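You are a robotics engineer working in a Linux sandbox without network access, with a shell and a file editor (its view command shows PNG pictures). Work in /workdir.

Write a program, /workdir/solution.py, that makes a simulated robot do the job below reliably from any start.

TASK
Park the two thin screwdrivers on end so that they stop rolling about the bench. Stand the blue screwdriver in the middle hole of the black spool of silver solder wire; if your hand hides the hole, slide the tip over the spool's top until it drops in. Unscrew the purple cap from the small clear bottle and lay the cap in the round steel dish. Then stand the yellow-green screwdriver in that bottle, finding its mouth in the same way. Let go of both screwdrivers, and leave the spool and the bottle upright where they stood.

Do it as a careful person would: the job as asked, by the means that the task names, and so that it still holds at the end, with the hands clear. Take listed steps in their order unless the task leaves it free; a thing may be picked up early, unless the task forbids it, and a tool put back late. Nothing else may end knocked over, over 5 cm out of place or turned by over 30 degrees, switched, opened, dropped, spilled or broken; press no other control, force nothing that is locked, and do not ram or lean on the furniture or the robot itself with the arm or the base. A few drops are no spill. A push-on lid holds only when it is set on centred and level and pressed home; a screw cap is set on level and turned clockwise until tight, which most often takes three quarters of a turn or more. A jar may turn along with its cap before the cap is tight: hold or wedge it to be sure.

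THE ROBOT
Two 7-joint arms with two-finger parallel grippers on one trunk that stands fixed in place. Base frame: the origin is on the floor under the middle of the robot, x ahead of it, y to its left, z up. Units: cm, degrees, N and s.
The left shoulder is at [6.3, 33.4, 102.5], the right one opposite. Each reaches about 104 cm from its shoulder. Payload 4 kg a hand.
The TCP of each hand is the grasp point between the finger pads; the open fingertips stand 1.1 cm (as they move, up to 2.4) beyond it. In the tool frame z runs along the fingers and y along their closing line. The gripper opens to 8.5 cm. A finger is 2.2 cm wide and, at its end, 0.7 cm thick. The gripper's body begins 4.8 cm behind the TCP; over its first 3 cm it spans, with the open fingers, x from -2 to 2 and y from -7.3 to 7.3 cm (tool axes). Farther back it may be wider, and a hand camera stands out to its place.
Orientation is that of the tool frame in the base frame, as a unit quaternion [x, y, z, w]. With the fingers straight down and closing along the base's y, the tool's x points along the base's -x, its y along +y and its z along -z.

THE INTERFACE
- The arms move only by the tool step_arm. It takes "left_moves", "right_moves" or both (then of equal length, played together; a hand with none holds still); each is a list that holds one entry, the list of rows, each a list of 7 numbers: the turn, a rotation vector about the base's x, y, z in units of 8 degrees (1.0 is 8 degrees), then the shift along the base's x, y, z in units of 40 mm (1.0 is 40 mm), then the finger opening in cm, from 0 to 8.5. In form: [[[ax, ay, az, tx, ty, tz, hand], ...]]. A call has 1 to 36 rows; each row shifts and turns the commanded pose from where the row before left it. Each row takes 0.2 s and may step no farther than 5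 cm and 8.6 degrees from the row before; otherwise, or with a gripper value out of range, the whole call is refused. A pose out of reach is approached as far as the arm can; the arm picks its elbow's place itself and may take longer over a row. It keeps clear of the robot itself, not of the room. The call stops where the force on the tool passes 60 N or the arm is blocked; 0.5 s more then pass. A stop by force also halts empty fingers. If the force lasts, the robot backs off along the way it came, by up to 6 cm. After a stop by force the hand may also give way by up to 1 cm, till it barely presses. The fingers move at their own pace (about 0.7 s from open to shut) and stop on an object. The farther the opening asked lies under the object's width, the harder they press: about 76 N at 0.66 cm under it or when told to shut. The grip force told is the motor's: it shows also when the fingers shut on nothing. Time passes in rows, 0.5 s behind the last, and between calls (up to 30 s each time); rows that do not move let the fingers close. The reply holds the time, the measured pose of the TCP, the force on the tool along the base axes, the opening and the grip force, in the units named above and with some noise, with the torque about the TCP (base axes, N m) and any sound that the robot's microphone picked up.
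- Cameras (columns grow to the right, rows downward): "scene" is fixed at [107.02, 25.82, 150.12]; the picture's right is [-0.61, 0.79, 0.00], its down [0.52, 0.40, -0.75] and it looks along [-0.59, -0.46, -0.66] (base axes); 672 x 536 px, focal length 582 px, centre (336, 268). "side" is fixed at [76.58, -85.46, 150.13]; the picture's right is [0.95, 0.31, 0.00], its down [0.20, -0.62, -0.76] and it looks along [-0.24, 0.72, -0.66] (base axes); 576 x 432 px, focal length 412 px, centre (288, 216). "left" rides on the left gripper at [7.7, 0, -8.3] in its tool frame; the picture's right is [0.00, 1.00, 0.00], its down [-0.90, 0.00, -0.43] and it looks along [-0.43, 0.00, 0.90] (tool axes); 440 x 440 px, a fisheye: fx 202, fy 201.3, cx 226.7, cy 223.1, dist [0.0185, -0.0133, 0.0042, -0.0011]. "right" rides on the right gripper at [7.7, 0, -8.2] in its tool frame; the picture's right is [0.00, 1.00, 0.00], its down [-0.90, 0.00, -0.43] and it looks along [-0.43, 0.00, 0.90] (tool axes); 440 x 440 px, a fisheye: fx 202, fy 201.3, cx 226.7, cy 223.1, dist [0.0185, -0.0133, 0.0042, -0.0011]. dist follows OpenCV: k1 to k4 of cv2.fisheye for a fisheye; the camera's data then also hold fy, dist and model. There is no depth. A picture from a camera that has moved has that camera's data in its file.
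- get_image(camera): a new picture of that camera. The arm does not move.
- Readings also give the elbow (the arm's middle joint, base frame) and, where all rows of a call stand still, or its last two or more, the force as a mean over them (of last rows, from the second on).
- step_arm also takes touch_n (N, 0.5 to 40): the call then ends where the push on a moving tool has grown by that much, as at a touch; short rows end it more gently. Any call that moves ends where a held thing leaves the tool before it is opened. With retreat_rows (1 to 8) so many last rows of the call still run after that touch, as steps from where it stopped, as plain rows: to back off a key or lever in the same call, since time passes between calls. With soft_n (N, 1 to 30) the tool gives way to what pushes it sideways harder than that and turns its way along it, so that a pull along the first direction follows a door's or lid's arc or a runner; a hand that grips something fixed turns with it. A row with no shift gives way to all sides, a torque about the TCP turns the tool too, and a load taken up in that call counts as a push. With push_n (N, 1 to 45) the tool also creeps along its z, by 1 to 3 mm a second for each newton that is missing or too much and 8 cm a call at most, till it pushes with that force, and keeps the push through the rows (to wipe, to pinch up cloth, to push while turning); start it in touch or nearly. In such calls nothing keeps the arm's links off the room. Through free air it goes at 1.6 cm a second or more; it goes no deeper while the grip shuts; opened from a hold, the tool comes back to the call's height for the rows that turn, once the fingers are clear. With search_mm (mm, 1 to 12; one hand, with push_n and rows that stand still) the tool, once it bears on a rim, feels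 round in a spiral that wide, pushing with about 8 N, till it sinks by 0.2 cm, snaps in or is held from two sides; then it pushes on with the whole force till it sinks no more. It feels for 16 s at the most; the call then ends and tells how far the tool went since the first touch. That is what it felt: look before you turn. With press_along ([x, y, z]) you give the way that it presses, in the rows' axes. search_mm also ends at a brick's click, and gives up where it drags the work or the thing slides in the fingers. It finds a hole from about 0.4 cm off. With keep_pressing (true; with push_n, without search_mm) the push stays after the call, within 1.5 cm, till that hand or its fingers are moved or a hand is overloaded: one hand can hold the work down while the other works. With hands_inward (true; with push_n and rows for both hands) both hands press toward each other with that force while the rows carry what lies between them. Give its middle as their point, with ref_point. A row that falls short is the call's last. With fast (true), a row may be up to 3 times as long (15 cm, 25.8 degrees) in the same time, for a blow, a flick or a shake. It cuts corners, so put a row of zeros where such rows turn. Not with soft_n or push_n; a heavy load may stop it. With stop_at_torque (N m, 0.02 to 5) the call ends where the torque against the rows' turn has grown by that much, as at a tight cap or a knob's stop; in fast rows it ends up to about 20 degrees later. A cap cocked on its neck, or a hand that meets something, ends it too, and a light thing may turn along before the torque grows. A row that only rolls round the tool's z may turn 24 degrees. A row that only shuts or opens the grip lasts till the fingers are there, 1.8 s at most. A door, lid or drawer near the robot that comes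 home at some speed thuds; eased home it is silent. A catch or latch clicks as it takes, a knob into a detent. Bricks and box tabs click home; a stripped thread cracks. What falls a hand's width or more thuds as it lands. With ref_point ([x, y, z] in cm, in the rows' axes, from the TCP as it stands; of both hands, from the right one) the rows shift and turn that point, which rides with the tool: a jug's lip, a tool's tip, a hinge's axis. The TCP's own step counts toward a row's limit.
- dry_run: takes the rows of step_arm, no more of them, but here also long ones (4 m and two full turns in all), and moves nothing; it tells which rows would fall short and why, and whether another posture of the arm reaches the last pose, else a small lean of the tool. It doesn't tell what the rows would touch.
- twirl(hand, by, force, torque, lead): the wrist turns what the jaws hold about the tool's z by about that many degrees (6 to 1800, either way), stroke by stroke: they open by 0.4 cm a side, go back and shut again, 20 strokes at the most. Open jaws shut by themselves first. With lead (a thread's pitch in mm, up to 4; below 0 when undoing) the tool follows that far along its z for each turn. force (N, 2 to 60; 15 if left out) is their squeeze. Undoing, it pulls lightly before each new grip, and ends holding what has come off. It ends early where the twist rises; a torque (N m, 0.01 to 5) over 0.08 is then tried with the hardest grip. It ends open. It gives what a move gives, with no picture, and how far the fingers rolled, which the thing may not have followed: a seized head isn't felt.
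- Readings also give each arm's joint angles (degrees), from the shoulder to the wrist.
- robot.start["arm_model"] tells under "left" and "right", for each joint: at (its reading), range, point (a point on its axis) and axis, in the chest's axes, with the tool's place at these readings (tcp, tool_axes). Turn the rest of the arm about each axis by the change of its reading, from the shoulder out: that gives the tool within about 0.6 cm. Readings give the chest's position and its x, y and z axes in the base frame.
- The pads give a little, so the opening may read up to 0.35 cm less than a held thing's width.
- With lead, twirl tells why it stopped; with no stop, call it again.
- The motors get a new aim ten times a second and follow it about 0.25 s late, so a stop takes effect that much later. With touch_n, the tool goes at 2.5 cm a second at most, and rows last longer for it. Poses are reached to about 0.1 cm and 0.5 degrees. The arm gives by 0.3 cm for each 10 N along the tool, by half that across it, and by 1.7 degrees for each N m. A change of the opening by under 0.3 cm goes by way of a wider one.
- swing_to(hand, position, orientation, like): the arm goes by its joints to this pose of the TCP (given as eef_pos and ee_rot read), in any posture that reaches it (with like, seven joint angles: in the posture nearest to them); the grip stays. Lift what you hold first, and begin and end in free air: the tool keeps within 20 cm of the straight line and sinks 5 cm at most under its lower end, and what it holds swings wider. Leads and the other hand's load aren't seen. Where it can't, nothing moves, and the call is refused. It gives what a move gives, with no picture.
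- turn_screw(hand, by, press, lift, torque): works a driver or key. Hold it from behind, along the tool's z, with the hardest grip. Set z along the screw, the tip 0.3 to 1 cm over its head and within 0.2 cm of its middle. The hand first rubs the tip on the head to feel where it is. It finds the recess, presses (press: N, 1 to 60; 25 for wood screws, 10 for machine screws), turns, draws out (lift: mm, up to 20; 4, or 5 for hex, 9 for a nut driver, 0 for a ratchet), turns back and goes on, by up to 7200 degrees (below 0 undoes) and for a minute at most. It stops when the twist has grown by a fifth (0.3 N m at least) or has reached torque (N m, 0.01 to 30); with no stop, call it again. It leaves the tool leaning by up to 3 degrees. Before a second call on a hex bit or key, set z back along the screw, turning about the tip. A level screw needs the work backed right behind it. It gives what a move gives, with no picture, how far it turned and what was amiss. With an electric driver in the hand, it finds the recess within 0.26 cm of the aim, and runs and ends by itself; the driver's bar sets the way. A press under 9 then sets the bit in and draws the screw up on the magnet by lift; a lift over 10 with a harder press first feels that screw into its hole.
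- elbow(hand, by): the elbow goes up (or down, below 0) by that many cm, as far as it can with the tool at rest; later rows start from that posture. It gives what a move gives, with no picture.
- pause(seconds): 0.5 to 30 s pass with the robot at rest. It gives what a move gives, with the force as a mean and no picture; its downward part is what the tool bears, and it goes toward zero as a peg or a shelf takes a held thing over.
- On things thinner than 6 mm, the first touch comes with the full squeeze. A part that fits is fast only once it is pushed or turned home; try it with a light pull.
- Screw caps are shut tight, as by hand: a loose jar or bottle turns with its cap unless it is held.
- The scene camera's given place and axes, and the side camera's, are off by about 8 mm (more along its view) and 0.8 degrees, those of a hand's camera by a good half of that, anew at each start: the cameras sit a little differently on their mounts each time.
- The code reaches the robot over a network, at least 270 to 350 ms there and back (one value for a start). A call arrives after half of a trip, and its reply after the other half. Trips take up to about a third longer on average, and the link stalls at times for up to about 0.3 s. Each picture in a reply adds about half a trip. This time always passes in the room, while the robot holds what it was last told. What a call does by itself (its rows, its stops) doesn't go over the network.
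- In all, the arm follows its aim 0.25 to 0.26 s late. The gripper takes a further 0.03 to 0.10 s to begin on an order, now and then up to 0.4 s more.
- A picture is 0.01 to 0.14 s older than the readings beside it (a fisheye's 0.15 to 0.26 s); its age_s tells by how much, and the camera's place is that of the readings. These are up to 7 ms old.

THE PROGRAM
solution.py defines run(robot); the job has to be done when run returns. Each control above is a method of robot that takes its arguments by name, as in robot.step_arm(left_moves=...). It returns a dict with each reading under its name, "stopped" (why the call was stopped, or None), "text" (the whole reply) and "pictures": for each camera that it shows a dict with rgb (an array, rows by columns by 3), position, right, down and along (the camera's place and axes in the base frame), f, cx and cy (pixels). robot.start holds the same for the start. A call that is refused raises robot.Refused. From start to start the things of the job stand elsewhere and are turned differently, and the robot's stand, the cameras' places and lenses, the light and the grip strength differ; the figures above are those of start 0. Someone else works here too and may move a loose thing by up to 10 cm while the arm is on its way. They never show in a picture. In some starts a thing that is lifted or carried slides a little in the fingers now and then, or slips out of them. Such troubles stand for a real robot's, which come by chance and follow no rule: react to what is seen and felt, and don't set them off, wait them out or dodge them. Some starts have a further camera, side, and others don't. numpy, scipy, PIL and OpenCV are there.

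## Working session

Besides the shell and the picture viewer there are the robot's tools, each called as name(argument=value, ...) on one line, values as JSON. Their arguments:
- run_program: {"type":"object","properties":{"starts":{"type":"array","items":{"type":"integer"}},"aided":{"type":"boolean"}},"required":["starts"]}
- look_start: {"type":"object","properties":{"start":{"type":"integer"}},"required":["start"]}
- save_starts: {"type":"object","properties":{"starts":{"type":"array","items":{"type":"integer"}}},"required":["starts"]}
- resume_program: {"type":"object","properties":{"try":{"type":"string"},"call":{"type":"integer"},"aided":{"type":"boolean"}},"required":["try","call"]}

Start 0 reads:
time: 0.0
left_eef_pos: [36.64, 8.55, 117.09]
left_ee_rot: [0.0, 1.0, 0.0, 0.0]
left_ft_force: [0.7, 0.3, 0.4]
left_moment: [-0.02, -0.02, 0.03]
left_finger_gap: 8.54
left_gripper_force: 0.1
left_joint angles: [39.2, 11.0, 1.1, 71.2, -0.2, 97.8, 141.8]
left_elbow: [12.66, 28.27, 143.91]
right_eef_pos: [38.76, -24.78, 117.82]
right_ee_rot: [0.0, 1.0, 0.0, 0.0]
right_ft_force: [-1.3, 0.0, 0.4]
right_moment: [0.01, 0.02, 0.01]
right_finger_gap: 8.54
right_gripper_force: 0.1
right_joint angles: [122.0, -15.0, 88.8, 80.2, 15.2, 99.7, 149.4]
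right_elbow: [12.14, -40.87, 143.16]
chest position: [-0.0, -0.01, 102.47]
chest axes: [[1.0, -0.0002, 0.0], [0.0002, 1.0, 0.0], [0.0, 0.0, 1.0]]
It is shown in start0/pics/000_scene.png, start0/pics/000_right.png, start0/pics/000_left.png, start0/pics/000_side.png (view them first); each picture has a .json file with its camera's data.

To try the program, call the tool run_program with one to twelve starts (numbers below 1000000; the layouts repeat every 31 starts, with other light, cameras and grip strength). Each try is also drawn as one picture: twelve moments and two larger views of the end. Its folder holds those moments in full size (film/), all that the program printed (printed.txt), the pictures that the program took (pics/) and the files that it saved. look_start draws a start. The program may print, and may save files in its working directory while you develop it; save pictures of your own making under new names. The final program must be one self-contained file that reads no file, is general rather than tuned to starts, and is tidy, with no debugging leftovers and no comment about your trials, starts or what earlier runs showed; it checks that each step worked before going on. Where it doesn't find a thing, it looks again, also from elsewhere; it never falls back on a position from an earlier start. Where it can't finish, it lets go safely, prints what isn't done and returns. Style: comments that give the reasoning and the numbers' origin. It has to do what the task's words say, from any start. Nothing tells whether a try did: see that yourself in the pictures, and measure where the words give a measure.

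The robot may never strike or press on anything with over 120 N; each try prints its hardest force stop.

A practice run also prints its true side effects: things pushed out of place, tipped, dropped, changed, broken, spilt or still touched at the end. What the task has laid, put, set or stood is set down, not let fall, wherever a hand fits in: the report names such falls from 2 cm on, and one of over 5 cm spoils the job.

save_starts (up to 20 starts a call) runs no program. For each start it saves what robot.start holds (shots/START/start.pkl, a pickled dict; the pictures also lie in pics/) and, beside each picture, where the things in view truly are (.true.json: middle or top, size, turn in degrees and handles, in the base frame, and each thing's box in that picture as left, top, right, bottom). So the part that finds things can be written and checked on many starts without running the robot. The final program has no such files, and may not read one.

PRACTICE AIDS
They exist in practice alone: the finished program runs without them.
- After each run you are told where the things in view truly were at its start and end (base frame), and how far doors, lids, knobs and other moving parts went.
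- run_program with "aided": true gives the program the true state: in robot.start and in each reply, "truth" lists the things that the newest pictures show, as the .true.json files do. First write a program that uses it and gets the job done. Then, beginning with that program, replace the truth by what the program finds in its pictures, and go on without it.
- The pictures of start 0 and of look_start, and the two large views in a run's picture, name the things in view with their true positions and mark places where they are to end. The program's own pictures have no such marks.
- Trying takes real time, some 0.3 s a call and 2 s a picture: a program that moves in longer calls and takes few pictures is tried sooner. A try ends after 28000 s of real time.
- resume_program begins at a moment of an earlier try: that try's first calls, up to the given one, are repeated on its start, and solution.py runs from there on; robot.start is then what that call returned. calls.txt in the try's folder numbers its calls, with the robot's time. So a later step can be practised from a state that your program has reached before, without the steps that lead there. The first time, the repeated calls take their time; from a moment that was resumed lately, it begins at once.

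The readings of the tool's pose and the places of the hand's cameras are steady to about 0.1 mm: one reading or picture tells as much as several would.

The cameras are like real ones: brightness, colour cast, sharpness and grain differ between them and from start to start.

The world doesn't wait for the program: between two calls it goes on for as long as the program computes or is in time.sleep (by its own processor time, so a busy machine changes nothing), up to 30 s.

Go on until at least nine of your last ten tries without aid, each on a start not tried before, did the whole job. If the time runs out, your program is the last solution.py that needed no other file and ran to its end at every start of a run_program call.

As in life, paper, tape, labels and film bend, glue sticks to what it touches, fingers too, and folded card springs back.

```bash
cd /workdir; ls -laR . | head -50; cat start0/pics/*.json; nproc; free -g; python3 -V; pip list 2>/dev/null | head -80
```

```text
.:
total 16
drwxr-xr-x  4 agent agent 4096 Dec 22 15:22 .
drwxr-xr-x 22 root  root  4096 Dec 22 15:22 ..
drwxr-xr-x  2 agent agent 4096 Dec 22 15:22 pics
drwxr-xr-x  3 agent agent 4096 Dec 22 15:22 start0

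./pics:
total 8
drwxr-xr-x 2 agent agent 4096 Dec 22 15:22 .
drwxr-xr-x 4 agent agent 4096 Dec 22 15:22 ..

./start0:
total 12
drwxr-xr-x 3 agent agent 4096 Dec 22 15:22 .
drwxr-xr-x 4 agent agent 4096 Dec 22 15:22 ..
drwxr-xr-x 2 agent agent 4096 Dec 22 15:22 pics

./start0/pics:
total 1380
drwxr-xr-x 2 agent agent   4096 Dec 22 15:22 .
drwxr-xr-x 3 agent agent   4096 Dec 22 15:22 ..
-rw-r--r-- 1 agent agent    270 Jan  1  1970 000_left.json
-rw-r--r-- 1 agent agent 241204 Jan  1  1970 000_left.png
-rw-r--r-- 1 agent agent    269 Jan  1  1970 000_right.json
-rw-r--r-- 1 agent agent 240835 Jan  1  1970 000_right.png
-rw-r--r-- 1 agent agent    197 Jan  1  1970 000_scene.json
-rw-r--r-- 1 agent agent 504799 Jan  1  1970 000_scene.png
-rw-r--r-- 1 agent agent    194 Jan  1  1970 000_side.json
-rw-r--r-- 1 agent agent 396043 Jan  1  1970 000_side.png
{"position": [28.92, 8.5, 125.33], "right": [-0.0006, 1.0, -0.0004], "down": [0.9026, 0.0007, 0.4304], "along": [0.4304, -0.0001, -0.9026], "f": 202.0, "cx": 226.7, "cy": 223.1, "fy": 201.3, "dist": [0.0185, -0.0133, 0.0042, -0.0011], "model": "fisheye", "age_s": 0.207}{"position": [31.08, -24.82, 126.04], "right": [-0.0004, 1.0, -0.0], "down": [0.9022, 0.0005, 0.4312], "along": [0.4312, 0.0001, -0.9022], "f": 202.0, "cx": 226.7, "cy": 223.1, "fy": 201.3, "dist": [0.0185, -0.0133, 0.0042, -0.0011], "model": "fisheye", "age_s": 0.213}{"position": [107.02, 25.82, 150.12], "right": [-0.6133, 0.7898, 0.0], "down": [0.5209, 0.4044, -0.7518], "along": [-0.5938, -0.4611, -0.6594], "f": 582.4, "cx": 336.0, "cy": 268.0, "age_s": 0.114}{"position": [76.58, -85.46, 150.13], "right": [0.95, 0.3122, 0.0], "down": [0.2046, -0.6226, -0.7554], "along": [-0.2358, 0.7176, -0.6553], "f": 412.1, "cx": 288.0, "cy": 216.0, "age_s": 0.113}2
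               total        used        free      shared  buff/cache   available
Mem:               3           0           3           0           0           3
Swap:              0           0           0
Python 3.13.15
```

View /workdir/start0/pics/000_scene.png

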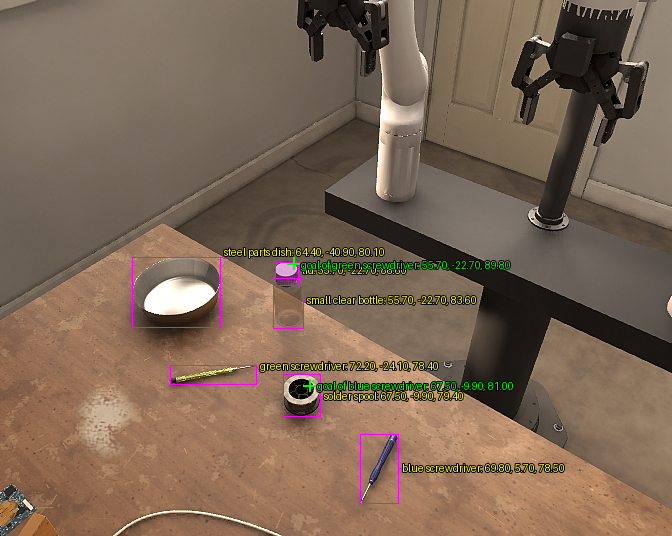

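View /workdir/start0/pics/000_right.png

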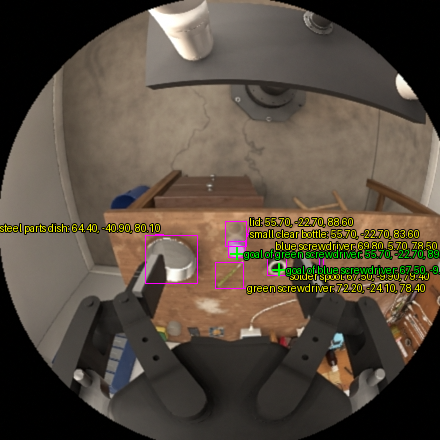

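View /workdir/start0/pics/000_left.png

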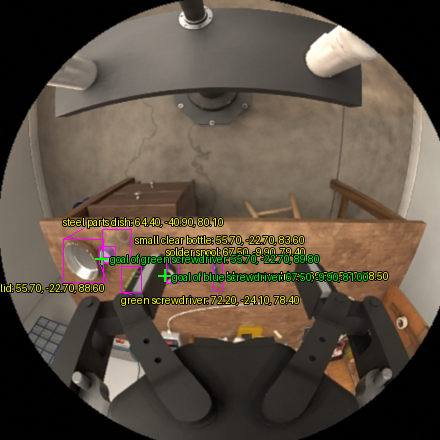

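View /workdir/start0/pics/000_side.png

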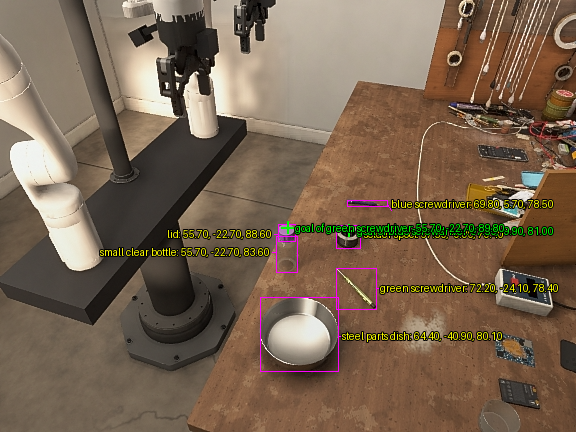

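save_starts(starts=[0,1,2,3,4,5,6,7,8,9,10,11,12,13,14,15,16,17,18,19])

```text
shots/0: start.pkl, pics/000_scene.true.json, pics/000_right.true.json, pics/000_left.true.json, pics/000_side.true.json
shots/1: start.pkl, pics/000_scene.true.json, pics/000_right.true.json, pics/000_left.true.json, pics/000_side.true.json
shots/2: start.pkl, pics/000_scene.true.json, pics/000_right.true.json, pics/000_left.true.json, pics/000_side.true.json
shots/3: start.pkl, pics/000_scene.true.json, pics/000_right.true.json, pics/000_left.true.json, pics/000_side.true.json
shots/4: start.pkl, pics/000_scene.true.json, pics/000_right.true.json, pics/000_left.true.json, pics/000_side.true.json
shots/5: start.pkl, pics/000_scene.true.json, pics/000_right.true.json, pics/000_left.true.json, pics/000_side.true.json
shots/6: start.pkl, pics/000_scene.true.json, pics/000_right.true.json, pics/000_left.true.json, pics/000_side.true.json
shots/7: start.pkl, pics/000_scene.true.json, pics/000_right.true.json, pics/000_left.true.json, pics/000_side.true.json
shots/8: start.pkl, pics/000_scene.true.json, pics/000_right.true.json, pics/000_left.true.json, pics/000_side.true.json
shots/9: start.pkl, pics/000_scene.true.json, pics/000_right.true.json, pics/000_left.true.json, pics/000_side.true.json
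shots/10: start.pkl, pics/000_scene.true.json, pics/000_right.true.json, pics/000_left.true.json, pics/000_side.true.json
shots/11: start.pkl, pics/000_scene.true.json, pics/000_right.true.json, pics/000_left.true.json, pics/000_side.true.json
shots/12: start.pkl, pics/000_scene.true.json, pics/000_right.true.json, pics/000_left.true.json, pics/000_side.true.json
shots/13: start.pkl, pics/000_scene.true.json, pics/000_right.true.json, pics/000_left.true.json, pics/000_side.true.json
shots/14: start.pkl, pics/000_scene.true.json, pics/000_right.true.json, pics/000_left.true.json, pics/000_side.true.json
shots/15: start.pkl, pics/000_scene.true.json, pics/000_right.true.json, pics/000_left.true.json, pics/000_side.true.json
shots/16: start.pkl, pics/000_scene.true.json, pics/000_right.true.json, pics/000_left.true.json, pics/000_side.true.json
shots/17: start.pkl, pics/000_scene.true.json, pics/000_right.true.json, pics/000_left.true.json, pics/000_side.true.json
shots/18: start.pkl, pics/000_scene.true.json, pics/000_right.true.json, pics/000_left.true.json, pics/000_side.true.json
shots/19: start.pkl, pics/000_scene.true.json, pics/000_right.true.json, pics/000_left.true.json, pics/000_side.true.json
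```

```bash
cd /workdir; ls shots/0 shots/0/pics; cat shots/0/pics/000_scene.true.json; echo; cat shots/0/pics/000_side.true.json; python3 -c "
import pickle
d=pickle.load(open('shots/0/start.pkl','rb'))
for k,v in d.items():
    if k=='pictures':
        for c,p in v.items(): print(c,{a:(b if a!='rgb' else b.shape) for a,b in p.items()})
    else: print(repr(k),v)
import cv2,scipy,numpy,PIL
print(cv2.__version__,scipy.__version__,numpy.__version__,PIL.__version__)
"; python3 -c "help('modules')" 2>/dev/null | tail -90; which gcc g++ cc clang
```

```text
shots/0:
pics
start.pkl

shots/0/pics:
000_left.json
000_left.png
000_left.true.json
000_right.json
000_right.png
000_right.true.json
000_scene.json
000_scene.png
000_scene.true.json
000_side.json
000_side.png
000_side.true.json
{"time_s": 0.0, "things": [{"name": "blue screwdriver", "centre": [69.8, 5.7, 78.5], "size": [1.1, 11.2, 1.1], "yaw": 100.0, "tilt": 1, "foot_top_z": [77.8, 79.1], "box": [360, 434, 398, 503]}, {"name": "solder spool", "centre": [67.5, -9.9, 79.4], "size": [5.4, 5.4, 2.9], "yaw": -40.0, "tilt": 0, "foot_top_z": [78.0, 80.9], "box": [283, 374, 320, 416]}, {"name": "small clear bottle", "centre": [55.7, -22.7, 83.6], "size": [4.8, 4.8, 11.2], "yaw": -36.0, "tilt": 0, "foot_top_z": [78.0, 89.2], "box": [273, 278, 303, 328]}, {"name": "steel parts dish", "centre": [64.4, -40.9, 80.1], "size": [15.0, 14.6, 4.3], "yaw": 57.0, "tilt": 0, "foot_top_z": [78.0, 82.3], "box": [132, 257, 220, 327]}, {"name": "green screwdriver", "centre": [72.2, -24.1, 78.4], "size": [0.8, 13.5, 0.8], "yaw": -128.0, "tilt": 0, "foot_top_z": [77.9, 78.8], "box": [170, 365, 256, 384]}, {"name": "lid", "centre": [55.7, -22.7, 88.6], "size": [3.6, 3.6, 1.9], "yaw": -36.0, "tilt": 0, "foot_top_z": [87.6, 89.5], "box": [275, 262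, 298, 285]}]}
{"time_s": 0.0, "things": [{"name": "blue screwdriver", "centre": [69.8, 5.7, 78.5], "size": [1.1, 11.2, 1.1], "yaw": 100.0, "tilt": 1, "foot_top_z": [77.8, 79.1], "box": [347, 200, 387, 206]}, {"name": "solder spool", "centre": [67.5, -9.9, 79.4], "size": [5.4, 5.4, 2.9], "yaw": -40.0, "tilt": 0, "foot_top_z": [78.0, 80.9], "box": [336, 225, 360, 248]}, {"name": "small clear bottle", "centre": [55.7, -22.7, 83.6], "size": [4.8, 4.8, 11.2], "yaw": -36.0, "tilt": 0, "foot_top_z": [78.0, 89.2], "box": [276, 236, 297, 272]}, {"name": "steel parts dish", "centre": [64.4, -40.9, 80.1], "size": [15.0, 14.6, 4.3], "yaw": 57.0, "tilt": 0, "foot_top_z": [78.0, 82.3], "box": [260, 297, 338, 371]}, {"name": "green screwdriver", "centre": [72.2, -24.1, 78.4], "size": [0.8, 13.5, 0.8], "yaw": -128.0, "tilt": 0, "foot_top_z": [77.9, 78.8], "box": [336, 268, 376, 309]}, {"name": "lid", "centre": [55.7, -22.7, 88.6], "size": [3.6, 3.6, 1.9], "yaw": -36.0, "tilt": 0, "foot_top_z": [87.6, 89.5], "box": [278, 224, 295, 241]}]}'stopped' None
'text' time: 0.0
left_eef_pos: [36.64, 8.55, 117.09]
left_ee_rot: [0.0, 1.0, 0.0, 0.0]
left_ft_force: [0.7, 0.3, 0.4]
left_moment: [-0.02, -0.02, 0.03]
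left_finger_gap: 8.54
left_gripper_force: 0.1
left_joint angles: [39.2, 11.0, 1.1, 71.2, -0.2, 97.8, 141.8]
left_elbow: [12.66, 28.27, 143.91]
right_eef_pos: [38.76, -24.78, 117.82]
right_ee_rot: [0.0, 1.0, 0.0, 0.0]
right_ft_force: [-1.3, 0.0, 0.4]
right_moment: [0.01, 0.02, 0.01]
right_finger_gap: 8.54
right_gripper_force: 0.1
right_joint angles: [122.0, -15.0, 88.8, 80.2, 15.2, 99.7, 149.4]
right_elbow: [12.14, -40.87, 143.16]
chest position: [-0.0, -0.01, 102.47]
chest axes: [[1.0, -0.0002, 0.0], [0.0002, 1.0, 0.0], [0.0, 0.0, 1.0]]
'time' 0.0
'left_eef_pos' [36.64, 8.55, 117.09]
'left_ee_rot' [0.0, 1.0, 0.0, 0.0]
'left_ft_force' [0.7, 0.3, 0.4]
'left_moment' [-0.02, -0.02, 0.03]
'left_finger_gap' 8.54
'left_gripper_force' 0.1
'left_joint angles' [39.2, 11.0, 1.1, 71.2, -0.2, 97.8, 141.8]
'left_elbow' [12.66, 28.27, 143.91]
'right_eef_pos' [38.76, -24.78, 117.82]
'right_ee_rot' [0.0, 1.0, 0.0, 0.0]
'right_ft_force' [-1.3, 0.0, 0.4]
'right_moment' [0.01, 0.02, 0.01]
'right_finger_gap' 8.54
'right_gripper_force' 0.1
'right_joint angles' [122.0, -15.0, 88.8, 80.2, 15.2, 99.7, 149.4]
'right_elbow' [12.14, -40.87, 143.16]
'chest position' [-0.0, -0.01, 102.47]
'chest axes' [[1.0, -0.0002, 0.0], [0.0002, 1.0, 0.0], [0.0, 0.0, 1.0]]
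scene {'position': array([107.02,  25.82, 150.12]), 'right': array([-0.6133,  0.7898,  0.    ]), 'down': array([ 0.5209,  0.4044, -0.7518]), 'along': array([-0.5938, -0.4611, -0.6594]), 'f': 582.4, 'cx': 336.0, 'cy': 268.0, 'age_s': 0.114, 'rgb': (536, 672, 3)}
right {'position': array([ 31.08, -24.82, 126.04]), 'right': array([-4.e-04,  1.e+00, -0.e+00]), 'down': array([9.022e-01, 5.000e-04, 4.312e-01]), 'along': array([ 4.312e-01,  1.000e-04, -9.022e-01]), 'f': 202.0, 'cx': 226.7, 'cy': 223.1, 'fy': 201.3, 'dist': array([ 0.0185, -0.0133,  0.0042, -0.0011]), 'model': 'fisheye', 'age_s': 0.213, 'rgb': (440, 440, 3)}
left {'position': array([ 28.92,   8.5 , 125.33]), 'right': array([-6.e-04,  1.e+00, -4.e-04]), 'down': array([9.026e-01, 7.000e-04, 4.304e-01]), 'along': array([ 4.304e-01, -1.000e-04, -9.026e-01]), 'f': 202.0, 'cx': 226.7, 'cy': 223.1, 'fy': 201.3, 'dist': array([ 0.0185, -0.0133,  0.0042, -0.0011]), 'model': 'fisheye', 'age_s': 0.207, 'rgb': (440, 440, 3)}
side {'position': array([ 76.58, -85.46, 150.13]), 'right': array([0.95  , 0.3122, 0.    ]), 'down': array([ 0.2046, -0.6226, -0.7554]), 'along': array([-0.2358,  0.7176, -0.6553]), 'f': 412.1, 'cx': 288.0, 'cy': 216.0, 'age_s': 0.113, 'rgb': (432, 576, 3)}
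'arm_model' {'left': {'at': [39.23, 11.0, 1.1, 71.2, -0.21, 97.8, 141.83], 'range': [[-175.0, 175.0], [-126.0, 126.0], [-175.0, 175.0], [2.0, 145.0], [-175.0, 175.0], [-117.0, 117.0], [-175.0, 175.0]], 'point': [[6.0, 33.0, -12.84], [6.34, 33.42, 0.0], [9.85, 31.37, 20.65], [12.57, 28.33, 41.3], [28.41, 15.07, 44.13], [36.65, 8.57, 45.57], [36.63, 8.55, 28.82]], 'axis': [[0.0, 0.0, -1.0], [0.6324, 0.7746, 0.0], [0.1478, -0.1206, 0.9816], [0.6177, 0.7864, 0.0037], [0.7788, -0.6124, 0.1357], [0.6181, 0.7861, -0.0001], [0.0, -0.0001, -1.0]], 'slides': [False, False, False, False, False, False, False], 'tcp': [36.63, 8.55, 14.62], 'tool_axes': [[-1.0, 0.0002, 0.0], [0.0002, 1.0, -0.0001], [0.0, -0.0001, -1.0]]}, 'right': {'at': [121.97, -15.0, 88.76, 80.25, 15.23, 99.69, 149.36], 'range': [[-175.0, 175.0], [-126.0, 126.0], [-175.0, 175.0], [2.0, 145.0], [-175.0, 175.0], [-117.0, 117.0], [-175.0, 175.0]], 'point': [[6.0, -33.0, -12.84], [6.46, -32.72, 0.0], [9.88, -37.0, 20.32], [12.42, -41.1, 40.81], [29.76, -30.12, 44.5], [38.74, -24.79, 46.29], [38.74, -24.77, 29.54]], 'axis': [[0.0, 0.0, 1.0], [-0.8483, -0.5295, 0.0], [-0.137, 0.2195, -0.9659], [-0.5298, 0.8077, 0.2587], [-0.8481, -0.5021, -0.1691], [-0.5094, 0.8605, -0.0002], [-0.0008, -0.0003, 1.0]], 'slides': [False, False, False, False, False, False, False], 'tcp': [38.76, -24.76, 15.34], 'tool_axes': [[-1.0, 0.0004, -0.0008], [0.0004, 1.0, 0.0003], [0.0008, 0.0003, -1.0]]}}
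4.12.0 1.16.1 2.3.5 12.3.0

Please wait a moment while I gather a list of all available modules...

OpenGL              _stat               fcntl               readline
PIL                 _statistics         filecmp             reprlib
__future__          _string             fileinput           resource
__hello__           _strptime           fnmatch             rlcompleter
__phello__          _struct             fractions           robot_link
_abc                _suggestions        fsspec              runpy
_aix_support        _symtable           ftplib              sched
_android_support    _sysconfig          functools           scipy
_apple_support      _sysconfigdata__linux_x86_64-linux-gnu gc                  secrets
_ast                _testbuffer         genericpath         select
_asyncio            _testcapi           getopt              selectors
_bisect             _testclinic         getpass             shelve
_blake2             _testclinic_limited gettext             shlex
_bz2                _testexternalinspection glfw                shutil
_codecs             _testimportmultiple glob                signal
_codecs_cn          _testinternalcapi   graphlib            site
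_codecs_hk          _testlimitedcapi    grp                 smtplib
_codecs_iso2022     _testmultiphase     gzip                socket
_codecs_jp          _testsinglephase    hashlib             socketserver
_codecs_kr          _thread             heapq               sqlite3
_codecs_tw          _threading_local    hmac                sre_compile
_collections        _tokenize           html                sre_constants
_collections_abc    _tracemalloc        http                sre_parse
_colorize           _typing             idlelib             ssl
_compat_pickle      _uuid               imaplib             stat
_compression        _warnings           importlib           statistics
_contextvars        _weakref            importlib_resources string
_csv                _weakrefset         inspect             stringprep
_ctypes             _xxtestfuzz         io                  struct
_ctypes_test        _zoneinfo           ipaddress           subprocess
_curses             abc                 itertools           symtable
_curses_panel       absl                json                sys
_datetime           antigravity         keyword             sysconfig
_dbm                argparse            linecache           syslog
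_decimal            array               locale              tabnanny
_elementtree        ast                 logging             tarfile
_functools          asyncio             lzma                tempfile
_gdbm               atexit              mailbox             termios
_hashlib            base64              marshal             test
_heapq              bdb                 math                textwrap
_imp                binascii            mimetypes           this
_interpchannels     bisect              mmap                threading
_interpqueues       builtins            modulefinder        time
_interpreters       bz2                 mujoco              timeit
_io                 cProfile            multiprocessing     tkinter
_ios_support        calendar            netrc               token
_json               cmath               ntpath              tokenize
_locale             cmd                 nturl2path          tomllib
_lsprof             code                numbers             trace
_lzma               codecs              numpy               traceback
_markupbase         codeop              opcode              tracemalloc
_md5                collections         operator            tty
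_multibytecodec     colorsys            optparse            turtle
_multiprocessing    compileall          os                  turtledemo
_opcode             concurrent          pathlib             types
_opcode_metadata    configparser        pdb                 typing
_operator           contextlib          pickle              typing_extensions
_osx_support        contextvars         pickletools         unicodedata
_pickle             copy                pkgutil             unittest
_posixshmem         copyreg             platform            urllib
_posixsubprocess    csv                 plistlib            uuid
_py_abc             ctypes              poplib              venv
_pydatetime         curses              posix               warnings
_pydecimal          cv2                 posixpath           wave
_pyio               dataclasses         pprint              weakref
_pylong             datetime            profile             webbrowser
_pyrepl             dbm                 pstats              wsgiref
_queue              decimal             pty                 xml
_random             difflib             pwd                 xmlrpc
_sha1               dis                 py_compile          xxlimited
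_sha2               doctest             pyclbr              xxlimited_35
_sha3               email               pydoc               xxsubtype
_signal             encodings           pydoc_data          zipapp
_sitebuiltins       ensurepip           pyexpat             zipfile
_socket             enum                queue               zipimport
_sqlite3            errno               quopri              zipp
_sre                etils               random              zlib
_ssl                faulthandler        re                  zoneinfo

Enter any module name to get more help.  Or, type "modules spam" to search
for modules whose name or summary contain the string "spam".
which: no gcc in (/usr/local/sbin:/usr/local/bin:/usr/sbin:/usr/bin:/sbin:/bin)
which: no g++ in (/usr/local/sbin:/usr/local/bin:/usr/sbin:/usr/bin:/sbin:/bin)
which: no cc in (/usr/local/sbin:/usr/local/bin:/usr/sbin:/usr/bin:/sbin:/bin)
which: no clang in (/usr/local/sbin:/usr/local/bin:/usr/sbin:/usr/bin:/sbin:/bin)
```

```bash
cd /workdir; cat > /tmp/a.py <<'E'
import json,pickle,os,numpy as np
from PIL import Image
for s in range(20):
    d=pickle.load(open(f'shots/{s}/start.pkl','rb'))
    th={}
    for c in d['pictures']:
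        for t in json.load(open(f'shots/{s}/pics/000_{c}.true.json'))['things']: th[t['name']]=t
    print(s,list(d['pictures']),d['left_eef_pos'],d['right_eef_pos'],d['chest position'],d['pictures']['scene']['position'],d['pictures']['scene']['f'],d['pictures']['scene']['rgb'].shape,d['pictures']['left']['rgb'].shape,d['pictures']['left']['f'])
    for n,t in sorted(th.items()): print('    ',n,t['centre'],t['size'],t['yaw'],t['tilt'],t['foot_top_z'])
for k in range(0,20,6):
    ims=[pickle.load(open(f'shots/{s}/start.pkl','rb'))['pictures']['scene']['rgb'] for s in range(k,min(20,k+6))]
    M=Image.new('RGB',(672*3,536*2))
    for i,im in enumerate(ims): M.paste(Image.fromarray(im),(672*(i%3),536*(i//3)))
    M.save(f'pics/m{k}.png')
E
python3 /tmp/a.py
```

```text
0 ['scene', 'right', 'left', 'side'] [36.64, 8.55, 117.09] [38.76, -24.78, 117.82] [-0.0, -0.01, 102.47] [107.02  25.82 150.12] 582.4 (536, 672, 3) (440, 440, 3) 202.0
     blue screwdriver [69.8, 5.7, 78.5] [1.1, 11.2, 1.1] 100.0 1 [77.8, 79.1]
     green screwdriver [72.2, -24.1, 78.4] [0.8, 13.5, 0.8] -128.0 0 [77.9, 78.8]
     lid [55.7, -22.7, 88.6] [3.6, 3.6, 1.9] -36.0 0 [87.6, 89.5]
     small clear bottle [55.7, -22.7, 83.6] [4.8, 4.8, 11.2] -36.0 0 [78.0, 89.2]
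     solder spool [67.5, -9.9, 79.4] [5.4, 5.4, 2.9] -40.0 0 [78.0, 80.9]
     steel parts dish [64.4, -40.9, 80.1] [15.0, 14.6, 4.3] 57.0 0 [78.0, 82.3]
1 ['scene', 'right', 'left', 'side'] [37.23, 5.55, 118.17] [35.64, -29.09, 119.97] [0.01, 0.0, 102.49] [  82.68 -102.95  143.44] 539.7 (536, 672, 3) (440, 440, 3) 202.0
     blue screwdriver [67.4, -21.1, 78.5] [1.1, 11.2, 1.1] 8.0 1 [77.8, 79.1]
     green screwdriver [71.6, -7.9, 78.4] [0.8, 13.5, 0.8] 148.0 0 [77.9, 78.8]
     small clear bottle [81.6, -25.1, 83.6] [4.8, 4.8, 11.2] 0.0 0 [78.0, 89.2]
     solder spool [82.2, -10.6, 79.4] [5.4, 5.4, 2.9] 6.0 0 [78.0, 80.9]
     steel parts dish [82.5, -46.9, 80.1] [15.0, 14.6, 4.3] -42.0 0 [78.0, 82.3]
2 ['scene', 'right', 'left', 'side'] [44.4, 12.0, 112.6] [38.06, -25.85, 116.24] [-0.0, 0.0, 102.49] [ 53.32  61.34 145.24] 560.7 (536, 672, 3) (440, 440, 3) 202.0
     blue screwdriver [79.2, -4.7, 78.5] [1.1, 11.2, 1.1] -50.0 1 [77.8, 79.1]
     green screwdriver [61.8, 0.4, 78.4] [0.8, 13.5, 0.8] 83.0 0 [77.9, 78.8]
     small clear bottle [73.5, -19.5, 83.6] [4.8, 4.8, 11.2] 180.0 0 [78.0, 89.2]
     solder spool [71.7, 18.9, 79.4] [5.4, 5.4, 2.9] 28.0 0 [78.0, 80.9]
     steel parts dish [67.9, -39.3, 80.1] [15.0, 14.6, 4.3] -23.0 0 [78.0, 82.3]
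3 ['scene', 'right', 'left', 'side'] [35.88, 11.31, 119.29] [33.35, -17.43, 117.45] [-0.01, 0.01, 102.48] [ 70.29  98.13 175.6 ] 736.3 (536, 672, 3) (440, 440, 3) 202.0
     blue screwdriver [69.3, -10.7, 78.5] [1.1, 11.2, 1.1] -25.0 1 [77.8, 79.1]
     green screwdriver [71.8, 6.3, 78.4] [0.8, 13.5, 0.8] -43.0 0 [77.9, 78.8]
     small clear bottle [81.6, -20.0, 83.6] [4.8, 4.8, 11.2] -94.0 0 [78.0, 89.2]
     solder spool [81.8, 28.6, 79.4] [5.4, 5.4, 2.9] 100.0 0 [78.0, 80.9]
     steel parts dish [79.0, -48.7, 80.1] [15.0, 14.6, 4.3] -21.0 0 [78.0, 82.3]
4 ['scene', 'right', 'left', 'side'] [54.11, 4.9, 108.3] [30.74, -21.69, 120.83] [-0.0, -0.0, 102.49] [102.55  10.27 160.59] 650.2 (536, 672, 3) (440, 440, 3) 202.0
     blue screwdriver [57.2, -23.3, 78.5] [1.1, 11.2, 1.1] -60.0 1 [77.8, 79.1]
     green screwdriver [69.7, -18.2, 78.4] [0.8, 13.5, 0.8] -60.0 0 [77.9, 78.8]
     lid [72.0, -28.4, 88.6] [3.6, 3.6, 1.9] 78.0 0 [87.6, 89.5]
     small clear bottle [72.0, -28.4, 83.6] [4.8, 4.8, 11.2] 78.0 0 [78.0, 89.2]
     solder spool [62.6, -1.5, 79.4] [5.4, 5.4, 2.9] 49.0 0 [78.0, 80.9]
     steel parts dish [68.2, -41.5, 80.1] [15.0, 14.6, 4.3] -94.0 0 [78.0, 82.3]
5 ['scene', 'right', 'left', 'side'] [43.76, 14.13, 111.12] [40.67, -21.48, 115.39] [-0.01, 0.01, 102.48] [ 13.14 -64.41 145.59] 680.1 (536, 672, 3) (440, 440, 3) 202.0
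     blue screwdriver [75.3, 12.3, 78.5] [1.1, 11.2, 1.1] 95.0 1 [77.8, 79.1]
     green screwdriver [77.7, -4.0, 78.4] [0.8, 13.5, 0.8] -76.0 0 [77.9, 78.8]
     small clear bottle [81.7, -19.6, 83.6] [4.8, 4.8, 11.2] 77.0 0 [78.0, 89.2]
     solder spool [74.8, -10.5, 79.4] [5.4, 5.4, 2.9] -11.0 0 [78.0, 80.9]
     steel parts dish [68.6, -35.4, 80.1] [15.0, 14.6, 4.3] 132.0 0 [78.0, 82.3]
6 ['scene', 'right', 'left', 'side'] [36.3, 9.88, 117.91] [39.31, -23.85, 112.66] [-0.0, 0.0, 102.48] [103.45 -86.57 142.68] 502.6 (536, 672, 3) (440, 440, 3) 202.0
     blue screwdriver [73.0, -9.2, 78.5] [1.1, 11.2, 1.1] -151.0 1 [77.8, 79.1]
     green screwdriver [72.1, 2.8, 78.4] [0.8, 13.5, 0.8] 119.0 0 [77.9, 78.8]
     lid [70.4, -21.7, 88.6] [3.6, 3.6, 1.9] 129.0 0 [87.6, 89.5]
     small clear bottle [70.4, -21.7, 83.6] [4.8, 4.8, 11.2] 129.0 0 [78.0, 89.2]
     solder spool [61.5, 7.6, 79.4] [5.4, 5.4, 2.9] -89.0 0 [78.0, 80.9]
     steel parts dish [71.2, -50.7, 80.1] [15.0, 14.6, 4.3] 93.0 0 [78.0, 82.3]
7 ['scene', 'right', 'left', 'side'] [34.68, 14.58, 115.86] [35.35, -12.83, 115.33] [0.02, 0.01, 102.48] [111.54  51.57 195.94] 736.3 (536, 672, 3) (440, 440, 3) 202.0
     blue screwdriver [73.4, 6.6, 78.5] [1.1, 11.2, 1.1] 47.0 1 [77.8, 79.1]
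     green screwdriver [72.7, -4.6, 78.4] [0.8, 13.5, 0.8] -38.0 0 [77.9, 78.8]
     lid [55.8, -7.4, 88.6] [3.6, 3.6, 1.9] -30.0 0 [87.6, 89.5]
     small clear bottle [55.8, -7.4, 83.6] [4.8, 4.8, 11.2] -30.0 0 [78.0, 89.2]
     solder spool [67.8, 28.9, 79.4] [5.4, 5.4, 2.9] -71.0 0 [78.0, 80.9]
     steel parts dish [68.0, -31.4, 80.1] [15.0, 14.6, 4.3] 91.0 0 [78.0, 82.3]
8 ['scene', 'right', 'left', 'side'] [36.72, 8.19, 115.92] [33.96, -31.0, 118.28] [0.0, -0.01, 102.48] [  -1.13 -151.07  201.1 ] 736.3 (536, 672, 3) (440, 440, 3) 202.0
     blue screwdriver [54.2, -3.9, 78.5] [1.1, 11.2, 1.1] -2.0 1 [77.8, 79.1]
     green screwdriver [57.8, -26.3, 78.4] [0.8, 13.5, 0.8] 54.0 0 [77.9, 78.8]
     small clear bottle [72.4, -28.5, 83.6] [4.8, 4.8, 11.2] 41.0 0 [78.0, 89.2]
     solder spool [58.4, 7.5, 79.4] [5.4, 5.4, 2.9] 170.0 0 [78.0, 80.9]
     steel parts dish [72.7, -56.6, 80.1] [15.0, 14.6, 4.3] 149.0 0 [78.0, 82.3]
9 ['scene', 'right', 'left', 'side'] [44.47, 11.62, 111.91] [40.38, -21.99, 115.18] [0.01, -0.01, 102.47] [121.86  74.12 173.13] 736.3 (536, 672, 3) (440, 440, 3) 202.0
     blue screwdriver [72.4, 21.1, 78.5] [1.1, 11.2, 1.1] 61.0 1 [77.8, 79.1]
     green screwdriver [76.4, -10.0, 78.4] [0.8, 13.5, 0.8] -55.0 0 [77.9, 78.8]
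     lid [63.0, -29.7, 88.6] [3.6, 3.6, 1.9] -177.0 0 [87.6, 89.5]
     small clear bottle [63.0, -29.7, 83.6] [4.8, 4.8, 11.2] -177.0 0 [78.0, 89.2]
     solder spool [77.0, 12.6, 79.4] [5.4, 5.4, 2.9] 145.0 0 [78.0, 80.9]
     steel parts dish [77.3, -37.0, 80.1] [15.0, 14.6, 4.3] -136.0 0 [78.0, 82.3]
10 ['scene', 'right', 'left', 'side'] [45.13, 8.73, 111.74] [32.46, -19.0, 119.19] [-0.0, 0.0, 102.49] [ 15.79 -73.96 139.51] 725.2 (536, 672, 3) (440, 440, 3) 202.0
     blue screwdriver [65.5, 11.1, 78.5] [1.1, 11.2, 1.1] 28.0 1 [77.8, 79.1]
     green screwdriver [77.7, -8.7, 78.4] [0.8, 13.5, 0.8] 117.0 0 [77.9, 78.8]
     lid [66.5, -21.6, 88.6] [3.6, 3.6, 1.9] 45.0 0 [87.6, 89.5]
     small clear bottle [66.5, -21.6, 83.6] [4.8, 4.8, 11.2] 45.0 0 [78.0, 89.2]
     solder spool [80.0, 5.9, 79.4] [5.4, 5.4, 2.9] 168.0 0 [78.0, 80.9]
     steel parts dish [69.2, -35.9, 80.1] [15.0, 14.6, 4.3] -91.0 0 [78.0, 82.3]
11 ['scene', 'right', 'left', 'side'] [53.95, 6.29, 108.28] [33.38, -31.61, 120.24] [0.02, 0.0, 102.48] [ 83.89  50.87 160.76] 602.8 (536, 672, 3) (440, 440, 3) 202.0
     blue screwdriver [63.1, -16.0, 78.5] [1.1, 11.2, 1.1] 76.0 1 [77.8, 79.1]
     green screwdriver [75.3, -25.5, 78.4] [0.8, 13.5, 0.8] -100.0 0 [77.9, 78.8]
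     lid [61.8, -38.8, 88.6] [3.6, 3.6, 1.9] 24.0 0 [87.6, 89.5]
     small clear bottle [61.8, -38.8, 83.6] [4.8, 4.8, 11.2] 24.0 0 [78.0, 89.2]
     solder spool [62.6, 13.9, 79.4] [5.4, 5.4, 2.9] -10.0 0 [78.0, 80.9]
     steel parts dish [76.0, -54.7, 80.1] [15.0, 14.6, 4.3] -93.0 0 [78.0, 82.3]
12 ['scene', 'right', 'left', 'side'] [37.08, 49.05, 116.22] [37.18, -27.09, 114.2] [-0.01, 0.01, 102.48] [ 47.38 114.4  174.  ] 736.3 (536, 672, 3) (440, 440, 3) 202.0
     blue screwdriver [69.1, 18.9, 78.5] [1.1, 11.2, 1.1] -44.0 1 [77.8, 79.1]
     green screwdriver [76.6, -26.4, 78.4] [0.8, 13.5, 0.8] 27.0 0 [77.9, 78.8]
     lid [59.7, -39.5, 88.6] [3.6, 3.6, 1.9] 107.0 0 [87.6, 89.5]
     small clear bottle [59.7, -39.5, 83.6] [4.8, 4.8, 11.2] 107.0 0 [78.0, 89.2]
     solder spool [80.2, 7.2, 79.4] [5.4, 5.4, 2.9] 36.0 0 [78.0, 80.9]
     steel parts dish [74.2, -44.4, 80.1] [15.0, 14.6, 4.3] -25.0 0 [78.0, 82.3]
13 ['scene', 'right', 'left', 'side'] [45.54, 6.31, 115.16] [39.92, -22.81, 114.21] [-0.01, -0.01, 102.48] [ 78.49  38.87 158.61] 711.4 (536, 672, 3) (440, 440, 3) 202.0
     blue screwdriver [63.8, 2.1, 78.5] [1.1, 11.2, 1.1] 110.0 1 [77.8, 79.1]
     green screwdriver [66.5, -18.7, 78.4] [0.8, 13.5, 0.8] -170.0 0 [77.9, 78.8]
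     small clear bottle [77.4, -19.2, 83.6] [4.8, 4.8, 11.2] 12.0 0 [78.0, 89.2]
     solder spool [74.1, 1.0, 79.4] [5.4, 5.4, 2.9] -75.0 0 [78.0, 80.9]
     steel parts dish [77.1, -37.2, 80.1] [15.0, 14.6, 4.3] -150.0 0 [78.0, 82.3]
14 ['scene', 'right', 'left', 'side'] [36.58, 8.84, 118.71] [36.91, -27.49, 116.84] [-0.01, 0.0, 102.47] [111.69  20.1  169.9 ] 568.1 (536, 672, 3) (440, 440, 3) 202.0
     blue screwdriver [55.7, -21.2, 78.5] [1.1, 11.2, 1.1] -126.0 1 [77.8, 79.1]
     green screwdriver [66.6, -5.1, 78.4] [0.8, 13.5, 0.8] 45.0 0 [77.9, 78.8]
     small clear bottle [74.2, -30.0, 83.6] [4.8, 4.8, 11.2] 97.0 0 [78.0, 89.2]
     solder spool [64.2, 21.1, 79.4] [5.4, 5.4, 2.9] -102.0 0 [78.0, 80.9]
     steel parts dish [71.3, -46.1, 80.1] [15.0, 14.6, 4.3] -68.0 0 [78.0, 82.3]
15 ['scene', 'right', 'left', 'side'] [45.8, 4.05, 115.01] [37.15, -27.13, 119.55] [0.0, 0.02, 102.48] [ 35.66  79.31 169.39] 736.3 (536, 672, 3) (440, 440, 3) 202.0
     blue screwdriver [73.0, -5.8, 78.5] [1.1, 11.2, 1.1] 64.0 1 [77.8, 79.1]
     green screwdriver [63.2, -19.7, 78.4] [0.8, 13.5, 0.8] 156.0 0 [77.9, 78.8]
     lid [55.2, -23.3, 88.6] [3.6, 3.6, 1.9] 23.0 0 [87.6, 89.5]
     small clear bottle [55.2, -23.3, 83.6] [4.8, 4.8, 11.2] 23.0 0 [78.0, 89.2]
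     solder spool [59.9, 5.2, 79.4] [5.4, 5.4, 2.9] 150.0 0 [78.0, 80.9]
     steel parts dish [69.9, -39.8, 80.1] [15.0, 14.6, 4.3] -75.0 0 [78.0, 82.3]
16 ['scene', 'right', 'left', 'side'] [36.17, 10.43, 116.68] [39.65, -23.3, 111.16] [0.02, -0.01, 102.49] [ 53.9   85.16 172.41] 736.3 (536, 672, 3) (440, 440, 3) 202.0
     blue screwdriver [66.6, 8.5, 78.5] [1.1, 11.2, 1.1] 58.0 1 [77.8, 79.1]
     green screwdriver [80.7, -12.2, 78.4] [0.8, 13.5, 0.8] -24.0 0 [77.9, 78.8]
     lid [59.8, -22.5, 88.6] [3.6, 3.6, 1.9] 48.0 0 [87.6, 89.5]
     small clear bottle [59.8, -22.5, 83.6] [4.8, 4.8, 11.2] 48.0 0 [78.0, 89.2]
     solder spool [60.1, 18.1, 79.4] [5.4, 5.4, 2.9] -144.0 0 [78.0, 80.9]
     steel parts dish [63.9, -39.7, 80.1] [15.0, 14.6, 4.3] -89.0 0 [78.0, 82.3]
17 ['scene', 'right', 'left', 'side'] [36.18, 10.28, 115.68] [28.88, -59.5, 115.3] [0.0, 0.0, 102.47] [ 64.18  37.65 171.42] 507.6 (536, 672, 3) (440, 440, 3) 202.0
     blue screwdriver [79.0, -20.9, 78.5] [1.1, 11.2, 1.1] 46.0 1 [77.8, 79.1]
     green screwdriver [68.1, -15.8, 78.4] [0.8, 13.5, 0.8] 159.0 0 [77.9, 78.8]
     lid [60.7, -4.9, 88.6] [3.6, 3.6, 1.9] -131.0 0 [87.6, 89.5]
     small clear bottle [60.7, -4.9, 83.6] [4.8, 4.8, 11.2] -131.0 0 [78.0, 89.2]
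     solder spool [67.9, 9.8, 79.4] [5.4, 5.4, 2.9] 5.0 0 [78.0, 80.9]
     steel parts dish [79.4, -44.0, 80.1] [15.0, 14.6, 4.3] 18.0 0 [78.0, 82.3]
18 ['scene', 'right', 'left', 'side'] [35.89, 11.31, 116.97] [41.41, -19.97, 111.48] [-0.0, 0.0, 102.47] [  32.44 -151.42  192.26] 736.3 (536, 672, 3) (440, 440, 3) 202.0
     blue screwdriver [64.8, -22.6, 78.5] [1.1, 11.2, 1.1] 75.0 1 [77.8, 79.1]
     green screwdriver [57.3, 9.8, 78.4] [0.8, 13.5, 0.8] 167.0 0 [77.9, 78.8]
     lid [59.1, -9.8, 88.6] [3.6, 3.6, 1.9] -122.0 0 [87.6, 89.5]
     small clear bottle [59.1, -9.8, 83.6] [4.8, 4.8, 11.2] -122.0 0 [78.0, 89.2]
     solder spool [67.7, 28.3, 79.4] [5.4, 5.4, 2.9] 61.0 0 [78.0, 80.9]
     steel parts dish [65.2, -43.9, 80.1] [15.0, 14.6, 4.3] 160.0 0 [78.0, 82.3]
19 ['scene', 'right', 'left', 'side'] [41.53, 19.76, 111.81] [42.23, -18.22, 115.35] [0.01, 0.0, 102.48] [ 66.53  59.89 165.61] 506.3 (536, 672, 3) (440, 440, 3) 202.0
     blue screwdriver [72.0, 33.4, 78.5] [1.1, 11.2, 1.1] 130.0 1 [77.8, 79.1]
     green screwdriver [84.5, 1.0, 78.4] [0.8, 13.5, 0.8] -75.0 0 [77.9, 78.8]
     small clear bottle [79.3, -19.6, 83.6] [4.8, 4.8, 11.2] 71.0 0 [78.0, 89.2]
     solder spool [69.1, 13.2, 79.4] [5.4, 5.4, 2.9] 65.0 0 [78.0, 80.9]
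     steel parts dish [73.9, -35.3, 80.1] [15.0, 14.6, 4.3] 91.0 0 [78.0, 82.3]
```

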